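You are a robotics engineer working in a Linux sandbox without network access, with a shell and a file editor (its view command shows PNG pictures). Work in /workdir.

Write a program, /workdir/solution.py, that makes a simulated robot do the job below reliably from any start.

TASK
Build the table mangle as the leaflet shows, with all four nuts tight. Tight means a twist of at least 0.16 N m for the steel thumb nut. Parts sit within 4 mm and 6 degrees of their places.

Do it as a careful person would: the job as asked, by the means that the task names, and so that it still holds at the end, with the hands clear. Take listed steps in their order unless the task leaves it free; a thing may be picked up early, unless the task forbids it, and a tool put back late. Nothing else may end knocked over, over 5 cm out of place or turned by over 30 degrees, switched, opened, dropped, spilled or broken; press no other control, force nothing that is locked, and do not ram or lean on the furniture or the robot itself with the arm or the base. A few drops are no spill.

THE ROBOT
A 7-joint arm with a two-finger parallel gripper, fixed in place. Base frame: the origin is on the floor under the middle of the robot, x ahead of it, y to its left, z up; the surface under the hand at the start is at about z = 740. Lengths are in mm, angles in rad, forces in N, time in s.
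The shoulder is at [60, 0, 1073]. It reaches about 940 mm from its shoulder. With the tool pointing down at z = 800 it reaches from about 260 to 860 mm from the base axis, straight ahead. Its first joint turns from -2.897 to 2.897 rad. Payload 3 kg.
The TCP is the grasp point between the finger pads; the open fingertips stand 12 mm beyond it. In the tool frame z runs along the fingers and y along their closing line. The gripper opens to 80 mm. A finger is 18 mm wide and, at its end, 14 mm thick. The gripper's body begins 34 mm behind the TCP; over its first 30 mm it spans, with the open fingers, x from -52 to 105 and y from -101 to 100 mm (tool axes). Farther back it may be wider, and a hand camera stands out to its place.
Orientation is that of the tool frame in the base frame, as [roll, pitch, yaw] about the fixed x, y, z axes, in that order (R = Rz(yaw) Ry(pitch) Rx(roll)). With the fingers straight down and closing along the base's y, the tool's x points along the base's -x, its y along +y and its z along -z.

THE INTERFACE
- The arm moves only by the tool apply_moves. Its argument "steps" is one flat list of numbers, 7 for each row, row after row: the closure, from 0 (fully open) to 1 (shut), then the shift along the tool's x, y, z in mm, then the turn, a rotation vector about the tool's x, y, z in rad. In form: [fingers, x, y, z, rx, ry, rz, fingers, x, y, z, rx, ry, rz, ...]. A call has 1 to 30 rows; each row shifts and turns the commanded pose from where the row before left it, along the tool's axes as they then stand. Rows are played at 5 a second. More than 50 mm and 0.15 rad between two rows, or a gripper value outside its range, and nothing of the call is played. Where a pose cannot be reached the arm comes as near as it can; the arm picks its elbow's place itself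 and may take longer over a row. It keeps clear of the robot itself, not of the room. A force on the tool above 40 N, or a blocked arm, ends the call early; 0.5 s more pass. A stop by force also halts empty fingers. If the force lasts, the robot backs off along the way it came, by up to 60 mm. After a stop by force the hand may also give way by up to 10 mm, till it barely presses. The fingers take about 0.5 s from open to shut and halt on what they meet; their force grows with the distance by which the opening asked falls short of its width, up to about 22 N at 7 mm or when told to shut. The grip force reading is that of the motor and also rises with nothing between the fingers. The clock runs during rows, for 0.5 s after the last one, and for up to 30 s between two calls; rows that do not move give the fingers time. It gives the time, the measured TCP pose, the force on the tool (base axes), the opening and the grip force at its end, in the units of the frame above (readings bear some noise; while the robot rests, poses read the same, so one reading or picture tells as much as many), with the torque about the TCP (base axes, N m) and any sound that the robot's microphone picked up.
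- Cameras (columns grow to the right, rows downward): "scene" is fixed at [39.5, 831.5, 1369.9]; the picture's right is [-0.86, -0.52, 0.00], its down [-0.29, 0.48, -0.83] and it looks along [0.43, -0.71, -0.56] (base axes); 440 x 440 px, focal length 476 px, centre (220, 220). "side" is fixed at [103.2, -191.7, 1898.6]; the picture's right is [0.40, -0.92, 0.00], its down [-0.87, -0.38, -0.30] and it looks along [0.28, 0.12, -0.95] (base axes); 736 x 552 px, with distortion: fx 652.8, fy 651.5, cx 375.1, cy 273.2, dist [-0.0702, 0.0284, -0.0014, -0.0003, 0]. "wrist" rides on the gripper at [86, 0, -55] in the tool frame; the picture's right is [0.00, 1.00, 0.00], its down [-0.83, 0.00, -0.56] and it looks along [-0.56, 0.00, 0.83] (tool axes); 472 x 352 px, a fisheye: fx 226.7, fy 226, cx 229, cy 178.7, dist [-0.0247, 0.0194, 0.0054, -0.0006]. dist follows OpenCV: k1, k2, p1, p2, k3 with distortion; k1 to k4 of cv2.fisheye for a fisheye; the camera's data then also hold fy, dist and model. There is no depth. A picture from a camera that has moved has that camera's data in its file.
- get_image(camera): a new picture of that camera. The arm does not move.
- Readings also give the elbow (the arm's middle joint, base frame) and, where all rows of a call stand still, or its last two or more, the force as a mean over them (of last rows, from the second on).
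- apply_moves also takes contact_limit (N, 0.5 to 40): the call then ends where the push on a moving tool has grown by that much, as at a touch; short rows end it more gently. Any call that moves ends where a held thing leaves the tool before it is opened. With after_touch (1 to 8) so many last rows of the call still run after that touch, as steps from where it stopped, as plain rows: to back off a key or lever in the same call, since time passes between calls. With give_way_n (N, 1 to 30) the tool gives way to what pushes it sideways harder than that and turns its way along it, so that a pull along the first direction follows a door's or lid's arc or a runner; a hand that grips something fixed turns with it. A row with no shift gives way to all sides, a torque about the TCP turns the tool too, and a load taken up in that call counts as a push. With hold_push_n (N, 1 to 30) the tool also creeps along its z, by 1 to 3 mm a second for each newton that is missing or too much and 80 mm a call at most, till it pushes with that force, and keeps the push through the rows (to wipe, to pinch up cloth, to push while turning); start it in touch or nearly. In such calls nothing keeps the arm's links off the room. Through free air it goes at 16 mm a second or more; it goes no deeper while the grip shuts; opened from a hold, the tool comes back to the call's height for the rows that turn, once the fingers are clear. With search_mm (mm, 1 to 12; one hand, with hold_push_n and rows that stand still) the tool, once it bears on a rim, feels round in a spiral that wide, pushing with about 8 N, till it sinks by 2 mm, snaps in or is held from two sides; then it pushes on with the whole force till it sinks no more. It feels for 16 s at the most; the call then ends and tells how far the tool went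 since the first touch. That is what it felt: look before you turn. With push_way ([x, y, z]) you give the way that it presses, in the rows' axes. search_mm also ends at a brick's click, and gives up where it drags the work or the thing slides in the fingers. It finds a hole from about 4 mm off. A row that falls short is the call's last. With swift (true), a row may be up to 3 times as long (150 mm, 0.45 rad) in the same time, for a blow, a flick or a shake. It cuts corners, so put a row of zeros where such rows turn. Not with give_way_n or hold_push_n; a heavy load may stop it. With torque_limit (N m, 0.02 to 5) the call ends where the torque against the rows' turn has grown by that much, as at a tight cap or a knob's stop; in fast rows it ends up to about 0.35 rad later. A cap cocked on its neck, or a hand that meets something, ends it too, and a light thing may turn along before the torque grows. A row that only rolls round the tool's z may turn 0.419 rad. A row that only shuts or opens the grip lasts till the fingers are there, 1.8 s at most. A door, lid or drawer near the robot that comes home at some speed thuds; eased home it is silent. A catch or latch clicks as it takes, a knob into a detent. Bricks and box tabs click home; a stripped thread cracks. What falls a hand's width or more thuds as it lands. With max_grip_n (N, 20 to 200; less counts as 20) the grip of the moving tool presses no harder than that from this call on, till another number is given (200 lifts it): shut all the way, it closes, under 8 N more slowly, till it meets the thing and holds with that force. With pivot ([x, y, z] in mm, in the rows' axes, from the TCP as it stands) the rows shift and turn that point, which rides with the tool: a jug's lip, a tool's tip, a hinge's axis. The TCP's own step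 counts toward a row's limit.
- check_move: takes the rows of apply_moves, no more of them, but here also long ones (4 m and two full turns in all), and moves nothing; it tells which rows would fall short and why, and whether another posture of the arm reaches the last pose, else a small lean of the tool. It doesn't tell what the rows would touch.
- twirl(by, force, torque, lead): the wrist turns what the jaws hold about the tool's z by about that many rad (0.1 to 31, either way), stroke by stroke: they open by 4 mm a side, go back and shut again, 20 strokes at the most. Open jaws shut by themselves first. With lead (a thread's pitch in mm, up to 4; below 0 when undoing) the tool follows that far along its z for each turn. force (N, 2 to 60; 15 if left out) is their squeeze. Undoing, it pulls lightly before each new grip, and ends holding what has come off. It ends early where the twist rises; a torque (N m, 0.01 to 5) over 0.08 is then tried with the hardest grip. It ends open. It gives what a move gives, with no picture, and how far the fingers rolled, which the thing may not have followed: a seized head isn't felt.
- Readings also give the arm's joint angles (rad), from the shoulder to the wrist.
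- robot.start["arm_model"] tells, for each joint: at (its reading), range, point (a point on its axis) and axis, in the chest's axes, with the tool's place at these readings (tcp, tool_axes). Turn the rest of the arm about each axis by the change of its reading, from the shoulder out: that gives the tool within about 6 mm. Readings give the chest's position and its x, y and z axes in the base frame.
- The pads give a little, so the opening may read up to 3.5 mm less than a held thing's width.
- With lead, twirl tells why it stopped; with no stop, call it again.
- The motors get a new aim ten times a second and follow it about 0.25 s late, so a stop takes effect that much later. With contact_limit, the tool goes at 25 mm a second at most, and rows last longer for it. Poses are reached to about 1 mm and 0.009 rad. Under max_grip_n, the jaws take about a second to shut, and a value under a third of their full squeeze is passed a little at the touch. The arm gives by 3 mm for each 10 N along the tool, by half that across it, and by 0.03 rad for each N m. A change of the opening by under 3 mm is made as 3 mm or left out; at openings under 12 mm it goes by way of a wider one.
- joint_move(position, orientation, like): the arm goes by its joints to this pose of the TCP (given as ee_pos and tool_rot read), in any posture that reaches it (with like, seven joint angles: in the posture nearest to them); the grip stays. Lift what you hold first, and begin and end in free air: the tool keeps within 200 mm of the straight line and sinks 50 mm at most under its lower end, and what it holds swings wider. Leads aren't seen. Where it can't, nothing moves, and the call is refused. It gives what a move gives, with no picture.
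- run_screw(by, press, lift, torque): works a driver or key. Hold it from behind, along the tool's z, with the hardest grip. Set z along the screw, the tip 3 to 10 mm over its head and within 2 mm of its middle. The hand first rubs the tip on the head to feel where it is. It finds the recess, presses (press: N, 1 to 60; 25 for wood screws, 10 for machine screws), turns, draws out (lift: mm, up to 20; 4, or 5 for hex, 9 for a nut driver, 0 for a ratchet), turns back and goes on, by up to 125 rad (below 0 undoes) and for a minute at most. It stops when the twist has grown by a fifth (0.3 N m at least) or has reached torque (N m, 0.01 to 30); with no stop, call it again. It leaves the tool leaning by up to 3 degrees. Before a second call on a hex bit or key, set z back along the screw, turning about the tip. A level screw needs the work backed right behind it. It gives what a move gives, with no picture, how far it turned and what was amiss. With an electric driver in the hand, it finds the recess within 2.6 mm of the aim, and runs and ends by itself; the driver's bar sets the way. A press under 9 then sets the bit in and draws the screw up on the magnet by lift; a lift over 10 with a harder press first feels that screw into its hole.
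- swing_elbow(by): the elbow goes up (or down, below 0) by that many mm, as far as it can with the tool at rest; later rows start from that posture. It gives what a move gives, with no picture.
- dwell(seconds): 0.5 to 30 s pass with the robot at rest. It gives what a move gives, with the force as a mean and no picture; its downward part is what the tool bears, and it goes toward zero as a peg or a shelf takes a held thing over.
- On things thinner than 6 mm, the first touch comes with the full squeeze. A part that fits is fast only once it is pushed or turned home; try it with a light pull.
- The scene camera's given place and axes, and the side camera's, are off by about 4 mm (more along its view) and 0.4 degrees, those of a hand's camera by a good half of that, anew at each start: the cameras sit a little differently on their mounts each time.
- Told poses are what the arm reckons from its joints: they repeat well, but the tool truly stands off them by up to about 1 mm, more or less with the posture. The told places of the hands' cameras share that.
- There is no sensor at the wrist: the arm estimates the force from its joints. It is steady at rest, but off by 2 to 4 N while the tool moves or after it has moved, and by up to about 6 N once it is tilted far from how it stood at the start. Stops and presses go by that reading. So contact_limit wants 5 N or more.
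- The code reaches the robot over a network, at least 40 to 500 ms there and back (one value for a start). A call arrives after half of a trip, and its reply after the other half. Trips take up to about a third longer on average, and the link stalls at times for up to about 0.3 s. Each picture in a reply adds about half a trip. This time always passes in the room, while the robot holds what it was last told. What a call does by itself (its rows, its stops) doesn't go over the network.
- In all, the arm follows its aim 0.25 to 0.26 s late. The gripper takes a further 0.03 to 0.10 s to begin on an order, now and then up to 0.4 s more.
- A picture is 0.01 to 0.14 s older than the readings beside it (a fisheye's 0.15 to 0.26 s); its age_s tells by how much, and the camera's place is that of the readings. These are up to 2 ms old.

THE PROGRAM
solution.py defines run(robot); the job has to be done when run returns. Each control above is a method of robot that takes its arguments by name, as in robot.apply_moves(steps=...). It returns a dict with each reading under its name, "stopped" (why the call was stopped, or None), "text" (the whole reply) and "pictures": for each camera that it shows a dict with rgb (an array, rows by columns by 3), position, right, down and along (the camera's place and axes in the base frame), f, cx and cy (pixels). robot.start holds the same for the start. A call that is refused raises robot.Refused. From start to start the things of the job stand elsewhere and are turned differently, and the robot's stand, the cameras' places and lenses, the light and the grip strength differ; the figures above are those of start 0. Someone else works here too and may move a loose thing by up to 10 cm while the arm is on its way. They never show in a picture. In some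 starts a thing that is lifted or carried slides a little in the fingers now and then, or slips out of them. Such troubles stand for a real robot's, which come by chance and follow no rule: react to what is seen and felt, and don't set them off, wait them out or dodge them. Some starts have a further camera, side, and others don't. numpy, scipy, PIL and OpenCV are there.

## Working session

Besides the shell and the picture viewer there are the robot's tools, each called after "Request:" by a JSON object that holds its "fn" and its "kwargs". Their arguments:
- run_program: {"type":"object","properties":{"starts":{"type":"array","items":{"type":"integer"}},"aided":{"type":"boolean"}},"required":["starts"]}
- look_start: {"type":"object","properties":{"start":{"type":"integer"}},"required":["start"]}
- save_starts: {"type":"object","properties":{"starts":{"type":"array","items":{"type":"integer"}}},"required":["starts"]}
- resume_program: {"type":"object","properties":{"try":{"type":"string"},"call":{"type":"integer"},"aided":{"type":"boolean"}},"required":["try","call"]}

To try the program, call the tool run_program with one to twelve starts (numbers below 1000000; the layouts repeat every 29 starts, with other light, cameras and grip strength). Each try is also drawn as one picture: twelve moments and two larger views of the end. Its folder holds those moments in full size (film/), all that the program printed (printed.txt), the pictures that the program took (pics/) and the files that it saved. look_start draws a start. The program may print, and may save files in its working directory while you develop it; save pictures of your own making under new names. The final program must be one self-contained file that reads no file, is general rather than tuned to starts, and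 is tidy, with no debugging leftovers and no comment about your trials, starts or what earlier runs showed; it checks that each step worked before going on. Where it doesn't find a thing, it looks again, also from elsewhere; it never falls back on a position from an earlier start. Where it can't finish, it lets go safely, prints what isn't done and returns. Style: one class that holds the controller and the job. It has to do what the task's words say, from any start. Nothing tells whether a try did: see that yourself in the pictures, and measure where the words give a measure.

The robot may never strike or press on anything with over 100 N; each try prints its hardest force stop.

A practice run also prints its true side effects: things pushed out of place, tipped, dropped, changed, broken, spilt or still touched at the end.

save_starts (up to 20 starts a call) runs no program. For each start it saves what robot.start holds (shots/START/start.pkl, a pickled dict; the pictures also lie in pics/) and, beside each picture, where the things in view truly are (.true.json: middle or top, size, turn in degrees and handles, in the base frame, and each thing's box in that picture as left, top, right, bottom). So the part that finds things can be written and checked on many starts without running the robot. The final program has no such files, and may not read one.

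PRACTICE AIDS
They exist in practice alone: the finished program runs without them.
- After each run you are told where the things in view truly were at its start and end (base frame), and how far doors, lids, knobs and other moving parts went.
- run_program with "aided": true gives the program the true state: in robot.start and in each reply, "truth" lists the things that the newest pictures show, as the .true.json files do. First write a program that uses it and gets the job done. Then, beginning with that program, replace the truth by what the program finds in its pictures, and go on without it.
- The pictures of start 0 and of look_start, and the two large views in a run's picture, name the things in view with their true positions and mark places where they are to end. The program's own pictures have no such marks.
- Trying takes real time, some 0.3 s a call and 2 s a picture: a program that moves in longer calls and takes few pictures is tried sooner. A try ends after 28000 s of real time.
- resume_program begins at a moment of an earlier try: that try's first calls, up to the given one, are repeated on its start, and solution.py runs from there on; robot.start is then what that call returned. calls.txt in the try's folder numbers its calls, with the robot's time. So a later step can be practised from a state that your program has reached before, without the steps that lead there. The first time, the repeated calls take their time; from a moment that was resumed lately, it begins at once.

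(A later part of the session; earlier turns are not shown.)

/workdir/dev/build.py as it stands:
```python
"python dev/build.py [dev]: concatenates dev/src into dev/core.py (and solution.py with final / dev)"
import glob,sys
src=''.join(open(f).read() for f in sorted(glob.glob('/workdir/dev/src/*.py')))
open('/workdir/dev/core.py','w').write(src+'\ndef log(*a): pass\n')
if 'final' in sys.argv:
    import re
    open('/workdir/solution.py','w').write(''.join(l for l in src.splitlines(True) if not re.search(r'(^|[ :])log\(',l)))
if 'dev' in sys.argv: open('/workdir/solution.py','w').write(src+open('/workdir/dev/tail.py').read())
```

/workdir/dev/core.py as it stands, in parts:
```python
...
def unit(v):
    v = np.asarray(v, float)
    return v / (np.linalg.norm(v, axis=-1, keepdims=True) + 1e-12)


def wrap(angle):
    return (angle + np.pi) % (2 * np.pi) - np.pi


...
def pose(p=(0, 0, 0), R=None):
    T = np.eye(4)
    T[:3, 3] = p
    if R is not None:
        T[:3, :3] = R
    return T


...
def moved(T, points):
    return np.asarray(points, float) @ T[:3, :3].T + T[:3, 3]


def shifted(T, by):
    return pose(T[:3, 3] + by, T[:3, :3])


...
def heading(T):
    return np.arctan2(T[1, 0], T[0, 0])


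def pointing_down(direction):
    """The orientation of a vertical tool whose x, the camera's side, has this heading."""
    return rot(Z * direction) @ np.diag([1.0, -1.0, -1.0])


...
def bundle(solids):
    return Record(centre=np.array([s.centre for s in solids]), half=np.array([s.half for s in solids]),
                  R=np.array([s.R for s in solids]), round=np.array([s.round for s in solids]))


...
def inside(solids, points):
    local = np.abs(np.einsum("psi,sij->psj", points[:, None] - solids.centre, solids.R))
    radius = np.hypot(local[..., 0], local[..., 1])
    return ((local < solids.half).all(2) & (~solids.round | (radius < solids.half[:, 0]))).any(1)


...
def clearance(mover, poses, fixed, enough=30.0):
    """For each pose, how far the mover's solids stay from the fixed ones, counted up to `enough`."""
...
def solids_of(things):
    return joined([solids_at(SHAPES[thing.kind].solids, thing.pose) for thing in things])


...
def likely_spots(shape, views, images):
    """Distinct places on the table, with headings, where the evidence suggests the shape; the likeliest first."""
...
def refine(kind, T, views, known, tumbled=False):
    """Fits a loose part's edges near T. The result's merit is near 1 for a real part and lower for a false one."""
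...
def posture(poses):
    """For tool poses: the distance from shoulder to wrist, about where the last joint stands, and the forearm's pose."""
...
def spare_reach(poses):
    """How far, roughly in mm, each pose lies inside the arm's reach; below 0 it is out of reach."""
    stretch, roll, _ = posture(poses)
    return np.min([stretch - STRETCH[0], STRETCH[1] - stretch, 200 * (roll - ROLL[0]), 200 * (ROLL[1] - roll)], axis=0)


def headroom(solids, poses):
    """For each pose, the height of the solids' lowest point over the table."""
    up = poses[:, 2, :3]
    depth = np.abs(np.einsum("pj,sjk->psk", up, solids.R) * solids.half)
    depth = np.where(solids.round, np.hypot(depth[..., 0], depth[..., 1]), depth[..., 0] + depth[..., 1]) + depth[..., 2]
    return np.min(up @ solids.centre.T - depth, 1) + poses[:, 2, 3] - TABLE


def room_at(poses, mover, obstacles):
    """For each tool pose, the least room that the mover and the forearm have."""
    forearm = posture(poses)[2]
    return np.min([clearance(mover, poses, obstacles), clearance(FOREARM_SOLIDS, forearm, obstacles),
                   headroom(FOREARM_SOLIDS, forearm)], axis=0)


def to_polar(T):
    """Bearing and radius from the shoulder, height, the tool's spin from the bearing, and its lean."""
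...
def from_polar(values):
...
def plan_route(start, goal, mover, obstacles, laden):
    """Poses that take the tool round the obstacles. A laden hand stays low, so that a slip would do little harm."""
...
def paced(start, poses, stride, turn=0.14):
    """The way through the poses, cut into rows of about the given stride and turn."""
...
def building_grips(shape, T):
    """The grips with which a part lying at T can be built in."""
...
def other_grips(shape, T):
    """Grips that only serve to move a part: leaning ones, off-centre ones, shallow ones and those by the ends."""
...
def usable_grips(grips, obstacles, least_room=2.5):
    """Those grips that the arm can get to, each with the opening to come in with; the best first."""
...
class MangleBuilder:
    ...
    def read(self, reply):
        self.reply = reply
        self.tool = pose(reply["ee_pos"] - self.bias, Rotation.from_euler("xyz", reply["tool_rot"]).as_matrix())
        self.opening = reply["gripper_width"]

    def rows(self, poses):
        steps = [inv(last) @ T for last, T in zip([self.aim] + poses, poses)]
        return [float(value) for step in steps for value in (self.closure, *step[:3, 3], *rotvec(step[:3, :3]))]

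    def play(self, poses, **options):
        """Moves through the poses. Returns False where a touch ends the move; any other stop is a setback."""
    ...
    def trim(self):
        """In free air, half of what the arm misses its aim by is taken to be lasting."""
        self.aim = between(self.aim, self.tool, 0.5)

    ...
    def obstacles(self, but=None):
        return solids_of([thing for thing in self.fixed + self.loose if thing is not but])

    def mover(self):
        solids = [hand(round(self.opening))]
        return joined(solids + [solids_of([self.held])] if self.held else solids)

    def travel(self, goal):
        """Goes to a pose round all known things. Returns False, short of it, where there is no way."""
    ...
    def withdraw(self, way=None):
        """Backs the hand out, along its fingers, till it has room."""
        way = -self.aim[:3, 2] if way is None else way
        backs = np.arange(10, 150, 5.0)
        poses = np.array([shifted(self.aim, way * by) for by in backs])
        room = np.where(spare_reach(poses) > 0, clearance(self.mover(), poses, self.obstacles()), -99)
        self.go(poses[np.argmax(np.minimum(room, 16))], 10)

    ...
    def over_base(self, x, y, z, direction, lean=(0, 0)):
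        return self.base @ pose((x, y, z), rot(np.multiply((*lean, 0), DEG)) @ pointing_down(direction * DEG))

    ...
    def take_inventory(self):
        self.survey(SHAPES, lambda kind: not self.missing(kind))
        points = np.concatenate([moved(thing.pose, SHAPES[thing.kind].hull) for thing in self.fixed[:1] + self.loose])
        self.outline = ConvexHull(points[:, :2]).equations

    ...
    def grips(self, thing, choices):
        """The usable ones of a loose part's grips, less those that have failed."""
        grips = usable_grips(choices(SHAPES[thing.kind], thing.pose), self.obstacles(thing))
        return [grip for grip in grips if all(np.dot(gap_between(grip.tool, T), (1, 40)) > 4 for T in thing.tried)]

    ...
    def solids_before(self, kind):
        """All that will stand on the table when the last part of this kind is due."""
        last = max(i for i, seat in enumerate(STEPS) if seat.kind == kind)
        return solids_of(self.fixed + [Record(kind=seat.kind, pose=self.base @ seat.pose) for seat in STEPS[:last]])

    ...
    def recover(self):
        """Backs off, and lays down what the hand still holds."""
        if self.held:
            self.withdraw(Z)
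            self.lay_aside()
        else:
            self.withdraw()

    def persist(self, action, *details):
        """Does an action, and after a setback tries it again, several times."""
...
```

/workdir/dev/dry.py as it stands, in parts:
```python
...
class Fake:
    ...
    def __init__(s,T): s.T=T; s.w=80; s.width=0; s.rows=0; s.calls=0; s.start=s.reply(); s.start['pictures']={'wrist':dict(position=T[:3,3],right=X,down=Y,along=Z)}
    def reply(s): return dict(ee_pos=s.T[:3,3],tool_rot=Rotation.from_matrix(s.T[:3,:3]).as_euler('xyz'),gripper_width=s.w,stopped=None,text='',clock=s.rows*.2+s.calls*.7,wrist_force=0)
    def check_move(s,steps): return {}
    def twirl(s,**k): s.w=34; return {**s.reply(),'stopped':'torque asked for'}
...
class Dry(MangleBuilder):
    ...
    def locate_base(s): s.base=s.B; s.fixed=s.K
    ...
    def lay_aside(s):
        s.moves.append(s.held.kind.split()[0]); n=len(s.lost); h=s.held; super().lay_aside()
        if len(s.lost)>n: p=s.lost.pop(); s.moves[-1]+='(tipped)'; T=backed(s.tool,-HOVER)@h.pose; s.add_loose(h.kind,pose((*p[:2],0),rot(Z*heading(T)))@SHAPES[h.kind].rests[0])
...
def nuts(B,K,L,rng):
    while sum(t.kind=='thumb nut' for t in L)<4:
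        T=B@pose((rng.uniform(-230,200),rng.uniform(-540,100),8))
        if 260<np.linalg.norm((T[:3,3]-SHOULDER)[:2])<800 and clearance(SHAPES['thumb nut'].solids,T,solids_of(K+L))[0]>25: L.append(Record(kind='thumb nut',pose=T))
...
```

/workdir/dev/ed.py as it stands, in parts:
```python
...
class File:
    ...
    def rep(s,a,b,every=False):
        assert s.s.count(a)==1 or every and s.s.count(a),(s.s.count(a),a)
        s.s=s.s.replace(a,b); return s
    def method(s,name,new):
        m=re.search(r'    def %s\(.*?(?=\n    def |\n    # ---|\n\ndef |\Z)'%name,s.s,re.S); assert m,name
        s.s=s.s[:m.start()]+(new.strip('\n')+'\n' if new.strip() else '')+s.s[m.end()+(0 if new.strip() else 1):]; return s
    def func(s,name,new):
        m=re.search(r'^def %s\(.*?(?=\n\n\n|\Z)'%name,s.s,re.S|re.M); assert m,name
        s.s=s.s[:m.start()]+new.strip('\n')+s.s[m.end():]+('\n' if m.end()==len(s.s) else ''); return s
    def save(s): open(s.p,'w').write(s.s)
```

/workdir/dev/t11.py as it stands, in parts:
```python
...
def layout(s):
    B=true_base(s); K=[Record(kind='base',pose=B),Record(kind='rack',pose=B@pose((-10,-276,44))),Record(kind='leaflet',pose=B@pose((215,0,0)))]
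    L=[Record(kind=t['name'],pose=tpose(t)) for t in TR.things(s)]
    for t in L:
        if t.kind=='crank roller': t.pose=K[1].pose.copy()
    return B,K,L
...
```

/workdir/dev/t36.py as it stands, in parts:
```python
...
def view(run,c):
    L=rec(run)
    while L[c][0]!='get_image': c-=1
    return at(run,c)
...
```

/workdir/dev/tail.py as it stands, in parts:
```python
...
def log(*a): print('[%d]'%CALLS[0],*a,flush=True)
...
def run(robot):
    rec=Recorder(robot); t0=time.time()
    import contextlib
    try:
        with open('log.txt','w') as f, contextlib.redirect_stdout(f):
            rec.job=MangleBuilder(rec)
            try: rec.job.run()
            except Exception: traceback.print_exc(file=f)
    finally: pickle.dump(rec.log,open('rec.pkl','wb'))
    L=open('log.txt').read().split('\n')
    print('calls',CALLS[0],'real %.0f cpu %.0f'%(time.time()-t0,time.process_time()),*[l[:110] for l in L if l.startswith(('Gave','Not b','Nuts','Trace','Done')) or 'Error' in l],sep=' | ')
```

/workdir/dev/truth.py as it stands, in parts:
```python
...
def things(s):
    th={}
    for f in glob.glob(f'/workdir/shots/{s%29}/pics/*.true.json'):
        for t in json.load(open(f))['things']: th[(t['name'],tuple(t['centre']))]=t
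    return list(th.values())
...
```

```bash
cd /workdir; cat dev/ed.py; cat > dev/e21.py <<'E'
import sys; sys.path.insert(0,'/workdir/dev')
from ed import File
f=File('e_arm')
f.rep('FOREARM_SOLIDS = bundle([box((-380, 50), (-70, 70), (-55, 55))])','FOREARM_SOLIDS = bundle([box((-380, 50), (-55, 55), (-55, 55)), box((-200, 40), (55, 125), (-42, 42))])')
f.func('posture','''def posture(poses):
    """For tool poses: the distance from shoulder to wrist, about where the last joint stands, and the forearm's poses.

    The more the tool is in line with the forearm, the less sure is the side on which the wrist will stand, so the
    forearm is given as expected and swung either way."""
    poses = np.asarray(poses).reshape(-1, 4, 4)
    along, back = poses[:, :3, 2], poses[:, :3, 3] - WRIST_BACK * poses[:, :3, 2] - SHOULDER
    outward = unit(back * (1, 1, 0))

    def square(v, axis=along):
        return v - (v * axis).sum(1, keepdims=True) * axis

    side = unit(square(outward))
    for _ in range(3):
        wrist = back - WRIST_SIDE * side
        stretch = np.linalg.norm(wrist, axis=1)
        bend = np.arccos(np.clip((FOREARM ** 2 + stretch ** 2 - UPPER_ARM ** 2) / (2 * FOREARM * stretch), -1, 1))
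        slope = (np.arcsin(wrist[:, 2] / stretch) - bend - FOREARM_KINK)[:, None]
        forearm = unit(wrist * (1, 1, 0)) * np.cos(slope) + Z * np.sin(slope)
        side = unit(square(forearm) * np.sign((forearm * side).sum(1, keepdims=True)) + 0.2 * square(outward))
    roll = np.arctan2((side * poses[:, :3, 1]).sum(1), -(side * poses[:, :3, 0]).sum(1))
    doubt = 0.22 / np.maximum(np.linalg.norm(square(forearm), axis=1, keepdims=True), 0.16)
    frames = np.tile(np.eye(4), (3, len(poses), 1, 1))
    for frame, swing in zip(frames, (0, doubt, -doubt)):
        swung = side * np.cos(swing) + np.cross(along, side) * np.sin(swing)
        left = unit(square(np.cross(swung, along), forearm))
        frame[:, :3] = np.stack([forearm, left, np.cross(forearm, left), back - WRIST_SIDE * swung + SHOULDER], -1)
    return stretch, wrap(roll - np.mean(ROLL)) + np.mean(ROLL), frames.reshape(-1, 4, 4)
''')
f.func('room_at','''def room_at(poses, mover, obstacles):
    """For each tool pose, the least room that the mover and the forearm have."""
    forearm = posture(poses)[2]
    arm = np.minimum(clearance(FOREARM_SOLIDS, forearm, obstacles), headroom(FOREARM_SOLIDS, forearm))
    return np.minimum(clearance(mover, poses, obstacles), arm.reshape(3, -1).min(0))
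''')
f.save()

f=File('d_detect')
f.rep('''    buried = inside(solids_of([thing for thing in known if thing.kind != "drip pan"]), result.pose[None, :3, 3])[0]
''','''    core = moved(result.pose, np.r_[[0 * Z], 0.6 * shape.hull])
    buried = inside(solids_of([thing for thing in known if thing.kind != "drip pan"]), core).any()
''')
f.rep('''    best = Record(merit=REAL, pose=None)
    for spot in itertools.islice(likely_spots(SHAPES[kind], views, images), 6):
''','''    best, base = Record(merit=REAL, pose=None), solids_of(known[:1])
    spots = (spot for spot in likely_spots(SHAPES[kind], views, images)
             if tumbled or not inside(base, np.array([[*spot[:2], TABLE + PLATE / 2]]))[0])
    for spot in itertools.islice(spots, 8):
''')
f.rep('''"""The likeliest part of this kind that the views show besides the known things, or None."""''','''"""The likeliest part of this kind that the views show besides the known things, the base first among them, or None."""''')
f.save()

f=File('g_job')
f.rep('''            if sighted[0] > 0.5 and match[0] < -0.3:
''','''            if sighted[0] > 0.5 and match[0] < -0.3 and refine(thing.kind, thing.pose, near, others).score < 0.6:
''')
f.method('travel','''    def travel(self, goal):
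        """Goes to a pose round all known things. Returns False, short of it, where there is no way."""
        if not self.held and abs(self.joints[2]) > 0.7:
            self.unwind()
        return self.follow_route(goal) or not self.held and self.unwind() and self.follow_route(goal)

    def unwind(self):
        """The elbow creeps sideways from move to move. High over the table, this sets the arm back in one plane."""
        bearing = to_polar(self.aim)[0]
        home = from_polar((bearing, 470, 1060, np.pi, 0, 0))[0]
        if np.abs(self.joints[[2, 4]]).max() < 0.25 or not self.follow_route(home):
            return False
        self.read(self.robot.joint_move(position=self.reply["ee_pos"], orientation=self.reply["tool_rot"],
                                        like=[float(bearing), -0.2, 0, 2.35, 0, 1.0, 0]))
        log('unwound', self.joints, self.tool[:3, 3] - home[:3, 3], self.reply['stopped'])
        self.aim = self.tool
        return True

    def follow_route(self, goal):
        route = plan_route(self.aim, goal, self.mover(), self.obstacles(), self.held is not None)
        if route is None:
            log('no route')
            return False
        poses = paced(self.aim, route, 28 if self.held else 42) + [goal] * 2
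        for i in range(0, len(poses), 30):
            if "would fall short" in self.robot.check_move(steps=self.rows(poses[i:i + 30])):
                log('would fall short')
                return False
            self.play(poses[i:i + 30])
        self.trim()
        return True
''')
f.rep('''        self.opening = reply["gripper_width"]
''','''        self.opening, self.joints = reply["gripper_width"], np.array(reply["joint angles"])
''')
f.method('withdraw','''    def withdraw(self):
        """Lifts the hand straight up till it has room."""
        poses = np.array([shifted(self.aim, Z * by) for by in np.arange(10, 150, 5.0)])
        room = np.where(spare_reach(poses) > 0, room_at(poses, self.mover(), self.obstacles()), -99)
        self.go(poses[np.argmax(np.minimum(room, 16))], 10)
''')
f.method('recover','''    def recover(self):
        """Backs off, and lays down what the hand still holds."""
        self.withdraw()
        if self.held:
            self.lay_aside()
''')
f.rep('''        for drop in (0, 7, 14, 21):
''','''        deepest = FINGERTIP - 2.5 + shape.half[2] * (shape.form != "roller")
        for drop in np.arange(0, max(deepest - self.held.pose[2, 3], 1), 7):
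''')
f.rep('''            if result.score > best.score + 0.05:
                best = result
''','''            if result.score > best.score + 0.05 and (inv(view.tool) @ result.pose)[2, 3] < deepest:
                best = result
''')
f.rep('''        for _ in range(3):
            self.read(self.robot.twirl(by=22, force=15, torque=NUT_TORQUE, lead=NUT_PITCH))
''','''        for torque in NUT_TORQUES:
            self.read(self.robot.twirl(by=22, force=15, torque=torque, lead=NUT_PITCH))
''')
f.rep('''        rises = np.arange(0, 25 if shape.half[0] > 50 else ROD_TOP - z + shape.half[2] + 5, 6)
''','''        rises = np.arange(0, 25 if shape.half[0] > 50 else ROD_TOP - z + shape.half[2] + 5, 6)
        starts = [place @ pose((slip, 0, rise)) for rise in rises for slip in (0, -4, 4, -8, 8, -13, 13)[:1 + 6 * free]]
''')
f.rep('''[fit(shape, shifted(place, Z * rise), views, spread, self.base[:3, :3], others) for rise in rises]''','''[fit(shape, start, views, spread, self.base[:3, :3], others) for start in starts]''')
f.rep('for attempt in range(8):','for attempt in range(10):')
f.method('run','''    def run(self):
        try:
            self.persist(self.locate_base)
            self.persist(self.take_inventory)
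            for seat in STEPS:
                log('STEP', len(STEPS) - len(self.left), seat.kind, 'clock', self.reply['clock'])
                if seat.kind == "feed board":  # each nut may have eased its neighbour
                    for nut in [thing for thing in self.fixed if thing.kind == "thumb nut"]:
                        self.persist(self.tighten_at, nut.pose)
                self.persist(self.build, seat)
            log('Done')
        except Setback as setback:
            print(f"Gave up: {setback}.")
            print("Not built in:", ", ".join(seat.kind for seat in self.left))
        with suppress(Setback, self.robot.Refused):
            self.recover()
            self.travel(self.over_base(-120, 0, 300, 180))
''')
f.save()
File('b_models').rep('NUT_PITCH, NUT_TORQUE, THREAD_LENGTH = 1.25, 0.3, 9.5','NUT_PITCH, THREAD_LENGTH = 1.25, 9.5\nNUT_TORQUES = (0.3, 0.3, 0.3, 0.26, 0.23)  # N m; less is asked for where the fingers slip before they get there').save()
E
python dev/e21.py; sed -i "s/wrist_force=0)/wrist_force=0,**{'joint angles':[0]*7})/" dev/dry.py; sed -i "s/l.startswith(('Gave','Not b','Nuts','Trace','Done')) or 'Error' in l/l.startswith(('Gave','Not b','Trace')) or 'Done' in l or 'Error' in l/" dev/tail.py; (python dev/dry.py 0 1 2 3 4 5 6 7 8 9 10 11 12 13 14 > dev/dry_a.txt 2>&1 & sleep 2; python dev/dry.py 15 16 17 18 19 20 21 22 23 24 25 26 27 28 > dev/dry_b.txt 2>&1; wait); cat dev/dry_a.txt dev/dry_b.txt | cut -c1-200
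```

```text
"helpers for editing the sources: f=File('g_job'); f.rep(a,b); f.method(name,text); f.save()"
import re,glob
class File:
    def __init__(s,n): s.p=glob.glob('/workdir/dev/src/*%s*.py'%n)[0]; s.s=open(s.p).read()
    def rep(s,a,b,every=False):
        assert s.s.count(a)==1 or every and s.s.count(a),(s.s.count(a),a)
        s.s=s.s.replace(a,b); return s
    def method(s,name,new):
        m=re.search(r'    def %s\(.*?(?=\n    def |\n    # ---|\n\ndef |\Z)'%name,s.s,re.S); assert m,name
        s.s=s.s[:m.start()]+(new.strip('\n')+'\n' if new.strip() else '')+s.s[m.end()+(0 if new.strip() else 1):]; return s
    def func(s,name,new):
        m=re.search(r'^def %s\(.*?(?=\n\n\n|\Z)'%name,s.s,re.S|re.M); assert m,name
        s.s=s.s[:m.start()]+new.strip('\n')+s.s[m.end():]+('\n' if m.end()==len(s.s) else ''); return s
    def save(s): open(s.p,'w').write(s.s)
0 left 0 ['feed', 'black', 'drip', 'thumb', 'thumb'] rows 2953 calls 389 36s
1 left 0 ['feed', 'drip', 'cream', 'red', 'red', 'thumb'] rows 3000 calls 399 35s
2 left 0 ['pressure', 'cream'] rows 2748 calls 354 20s
3 left 0 ['red', 'thumb'] rows 2665 calls 353 21s
4 left 0 ['feed', 'black', 'cream', 'pressure', 'thumb'] rows 2917 calls 387 24s
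5 left 0 ['drip', 'cream', 'pressure', 'thumb'] rows 2783 calls 373 24s
6 left 0 ['black', 'cream', 'brass', 'thumb', 'thumb'] rows 2938 calls 385 45s
7 left 0 ['drip', 'black', 'cream', 'pressure'] rows 2846 calls 378 27s
8 left 0 ['brass', 'pressure', 'feed'] rows 2781 calls 363 27s
9 left 0 ['brass', 'black', 'pressure', 'red', 'thumb'] rows 2912 calls 389 37s
10 left 0 ['red', 'thumb', 'pressure', 'red', 'red', 'thumb'] rows 2958 calls 400 38s
11 left 0 ['black', 'drip', 'thumb'] rows 2865 calls 366 29s
12 left 0 ['black', 'pressure', 'thumb'] rows 2740 calls 363 25s
13 left 0 ['brass', 'red', 'thumb'] rows 2826 calls 365 43s
    SETBACK the thumb nut cannot be taken up
    SETBACK no thumb nut was found
    SETBACK no thumb nut was found
    SETBACK no thumb nut was found
    SETBACK no thumb nut was found
    SETBACK no thumb nut was found
    SETBACK no thumb nut was found
    SETBACK no thumb nut was found
    SETBACK no thumb nut was found
    SETBACK no thumb nut was found
Gave up: no thumb nut was found.
Not built in: thumb nut, feed board
14 left 2 ['cream', 'pressure', 'brass', 'thumb'] rows 2533 calls 332 45s
15 left 0 ['pressure', 'thumb'] rows 2705 calls 353 28s
16 left 0 ['black', 'cream', 'pressure', 'pressure', 'red', 'thumb'] rows 3000 calls 397 29s
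17 left 0 ['black', 'thumb', 'cream', 'cream', 'red'] rows 2937 calls 388 26s
    SETBACK the thumb nut cannot be taken up
    SETBACK no thumb nut was found
    SETBACK no thumb nut was found
    SETBACK no thumb nut was found
    SETBACK no thumb nut was found
    SETBACK no thumb nut was found
    SETBACK no thumb nut was found
    SETBACK no thumb nut was found
    SETBACK no thumb nut was found
    SETBACK no thumb nut was found
Gave up: no thumb nut was found.
Not built in: thumb nut, feed board
18 left 2 ['red', 'feed', 'black', 'cream', 'cream', 'pressure'] rows 2773 calls 360 34s
19 left 0 ['cream', 'black', 'cream', 'pressure', 'pressure', 'red', 'thumb'] rows 3107 calls 409 28s
    SETBACK the thumb nut cannot be taken up
    SETBACK no thumb nut was found
    SETBACK no thumb nut was found
    SETBACK no thumb nut was found
    SETBACK no thumb nut was found
    SETBACK no thumb nut was found
    SETBACK no thumb nut was found
    SETBACK no thumb nut was found
    SETBACK no thumb nut was found
    SETBACK no thumb nut was found
Gave up: no thumb nut was found.
Not built in: thumb nut, feed board
20 left 2 ['cream', 'pressure', 'red'] rows 2417 calls 321 25s
21 left 0 ['brass', 'black', 'pressure', 'red', 'thumb', 'feed'] rows 2965 calls 397 34s
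22 left 0 ['brass', 'black', 'pressure', 'brass'] rows 2910 calls 377 30s
    SETBACK the thumb nut cannot be taken up
    SETBACK no thumb nut was found
    SETBACK no thumb nut was found
    SETBACK no thumb nut was found
    SETBACK no thumb nut was found
    SETBACK no thumb nut was found
    SETBACK no thumb nut was found
    SETBACK no thumb nut was found
    SETBACK no thumb nut was found
    SETBACK no thumb nut was found
Gave up: no thumb nut was found.
Not built in: thumb nut, feed board
23 left 2 ['red', 'black', 'cream', 'pressure'] rows 2554 calls 334 31s
    no route
    SETBACK no way to the base with the drip pan
24 left 0 ['drip', 'drip', 'red', 'thumb'] rows 2880 calls 377 37s
25 left 0 ['black', 'black', 'pressure', 'brass'] rows 2847 calls 374 31s
26 left 0 ['black', 'brass'] rows 2701 calls 354 27s
27 left 0 ['black', 'black', 'thumb'] rows 2830 calls 364 37s
28 left 0 ['cream', 'pressure', 'brass'] rows 2780 calls 363 32s
```

```bash
cd /workdir; cat dev/t11.py | head -30; cat > dev/t41.py <<'E'
from dry import *
for s in (14,18,20,23):
    B,K,L=layout(s); nuts(B,K,L,np.random.default_rng(s))
    r=Fake(B@pose((-20,0,300),pointing_down(np.pi))); j=Dry(r); j.B,j.K,j.L=B,[k for k in K if k.kind!='rack'],L; j.locate_base(); j.take_inventory()
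    print(s,'base',B[:2,3],heading(B)/DEG,[(k.kind,(inv(B)@k.pose)[:2,3]) for k in K[1:]])
    sh=SHAPES['thumb nut']; later=j.solids_before('thumb nut')
    for t in j.loose:
        if t.kind=='thumb nut':
            print('  ',(inv(B)@t.pose)[:2,3],'r %.0f'%np.linalg.norm((t.pose[:3,3]-SHOULDER)[:2]),'later',len(usable_grips(building_grips(sh,t.pose),later,5)),[round(g.cost,1) for g in usable_grips(other_grips(sh,t.pose),later,5)[:2]],'now',len(j.grips(t,building_grips)),[round(g.cost,1) for g in j.grips(t,other_grips)[:2]],'fixed only',[round(g.cost,1) for g in usable_grips(other_grips(sh,t.pose),solids_of(j.fixed))[:2]])
E
python dev/t41.py
```

```text
from dbg import *
def layout(s):
    B=true_base(s); K=[Record(kind='base',pose=B),Record(kind='rack',pose=B@pose((-10,-276,44))),Record(kind='leaflet',pose=B@pose((215,0,0)))]
    L=[Record(kind=t['name'],pose=tpose(t)) for t in TR.things(s)]
    for t in L:
        if t.kind=='crank roller': t.pose=K[1].pose.copy()
    return B,K,L
if __name__=='__main__':
  for s in range(29):
    t0=time.time(); B,K,L=layout(s); out=''
    for st in STEPS:
        c=[t for t in L if t.kind==st.kind]; sh=SHAPES[st.kind]
        if c:
            opts=[(usable_grips(building_grips(sh,t.pose),solids_of(K+[u for u in L if u is not t])),t) for t in c]
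            ok=[o for o in opts if o[0]]
            if ok: t=min(ok,key=lambda o:o[0][0].cost)[1]
            else:
                t=c[0]; g=usable_grips(other_grips(sh,t.pose),solids_of(K+[u for u in L if u is not t])); p=(inv(B)@t.pose)[:2,3]
                out+=' %s r%.0f (%.0f,%.0f):%s'%(st.kind.split()[0],np.linalg.norm((t.pose[:3,3]-SHOULDER)[:2]),*p,'%d lean%.0f w%d'%(len(g),np.degrees(np.arccos(min(1,-g[0].tool[2,2]))),g[0].width) if g else 'NONE')
            L=[u for u in L if u is not t]
        K.append(Record(kind=st.kind,pose=B@st.pose))
    print(s,out,'%.1fs'%(time.time()-t0))
14 base [526.13 314.01] 45.00000000000001 [('rack', array([ -10., -276.])), ('leaflet', array([215.,   0.]))]
   [  45.77 -189.05] r 667 later 0 [] now 0 [] fixed only [np.float64(3.8), np.float64(4.0)]
   [ 97.79 -81.56] r 676 later 0 [np.float64(4.2), np.float64(5.3)] now 0 [np.float64(3.3), np.float64(3.5)] fixed only [np.float64(3.2), np.float64(3.3)]
   [-161.96 -521.14] r 740 later 21 [np.float64(1.2), np.float64(1.3)] now 21 [np.float64(1.2), np.float64(1.3)] fixed only [np.float64(1.2), np.float64(1.3)]
   [168.35 -58.22] r 739 later 6 [np.float64(1.2), np.float64(1.3)] now 6 [np.float64(1.2), np.float64(1.3)] fixed only [np.float64(1.2), np.float64(1.3)]
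18 base [526.13 385.01] 45.00000000000001 [('rack', array([ -10., -276.])), ('leaflet', array([215.,   0.]))]
   [-109.25 -487.06] r 734 later 21 [np.float64(1.3), np.float64(1.3)] now 12 [np.float64(1.4), np.float64(1.6)] fixed only [np.float64(1.3), np.float64(1.3)]
   [  31.55 -188.37] r 679 later 0 [] now 0 [] fixed only [np.float64(4.0), np.float64(5.5)]
   [-175.96 -529.1 ] r 725 later 22 [np.float64(1.2), np.float64(1.3)] now 22 [np.float64(1.2), np.float64(1.3)] fixed only [np.float64(1.2), np.float64(1.3)]
   [170.96 -79.16] r 785 later 5 [np.float64(2.9), np.float64(3.1)] now 7 [np.float64(2.9), np.float64(3.1)] fixed only [np.float64(2.9), np.float64(3.1)]
20 base [526.13 455.01] 45.00000000000001 [('rack', array([ -10., -276.])), ('leaflet', array([215.,   0.]))]
   [ -54.06 -494.15] r 780 later 22 [np.float64(2.3), np.float64(2.3)] now 10 [np.float64(2.7), np.float64(2.9)] fixed only [np.float64(2.3), np.float64(2.3)]
   [-212.84 -383.5 ] r 588 later 21 [np.float64(1.3), np.float64(1.3)] now 15 [np.float64(1.3), np.float64(1.3)] fixed only [np.float64(1.3), np.float64(1.3)]
   [-199.63 -529.26] r 702 later 22 [np.float64(1.2), np.float64(1.3)] now 22 [np.float64(1.2), np.float64(1.3)] fixed only [np.float64(1.2), np.float64(1.3)]
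   [142.79 -47.56] r 796 later 0 [] now 0 [] fixed only []
23 base [694. -50.] 0.0 [('rack', array([ -10., -276.])), ('leaflet', array([215.,   0.]))]
   [-174.68 -467.23] r 692 later 21 [np.float64(1.3), np.float64(1.3)] now 13 [np.float64(1.5), np.float64(1.6)] fixed only [np.float64(1.3), np.float64(1.3)]
   [-202.54 -249.01] r 525 later 21 [np.float64(1.2), np.float64(1.4)] now 15 [np.float64(1.2), np.float64(1.4)] fixed only [np.float64(1.2), np.float64(1.4)]
   [125.54 -73.49] r 770 later 0 [] now 0 [] fixed only []
   [-188.56 -360.09] r 605 later 21 [np.float64(1.3), np.float64(1.3)] now 8 [np.float64(1.4), np.float64(1.5)] fixed only [np.float64(1.3), np.float64(1.3)]
```

```bash
cd /workdir; python dev/build.py dev; python -c "import ast;ast.parse(open('solution.py').read())"
```

```text
(no output)
```

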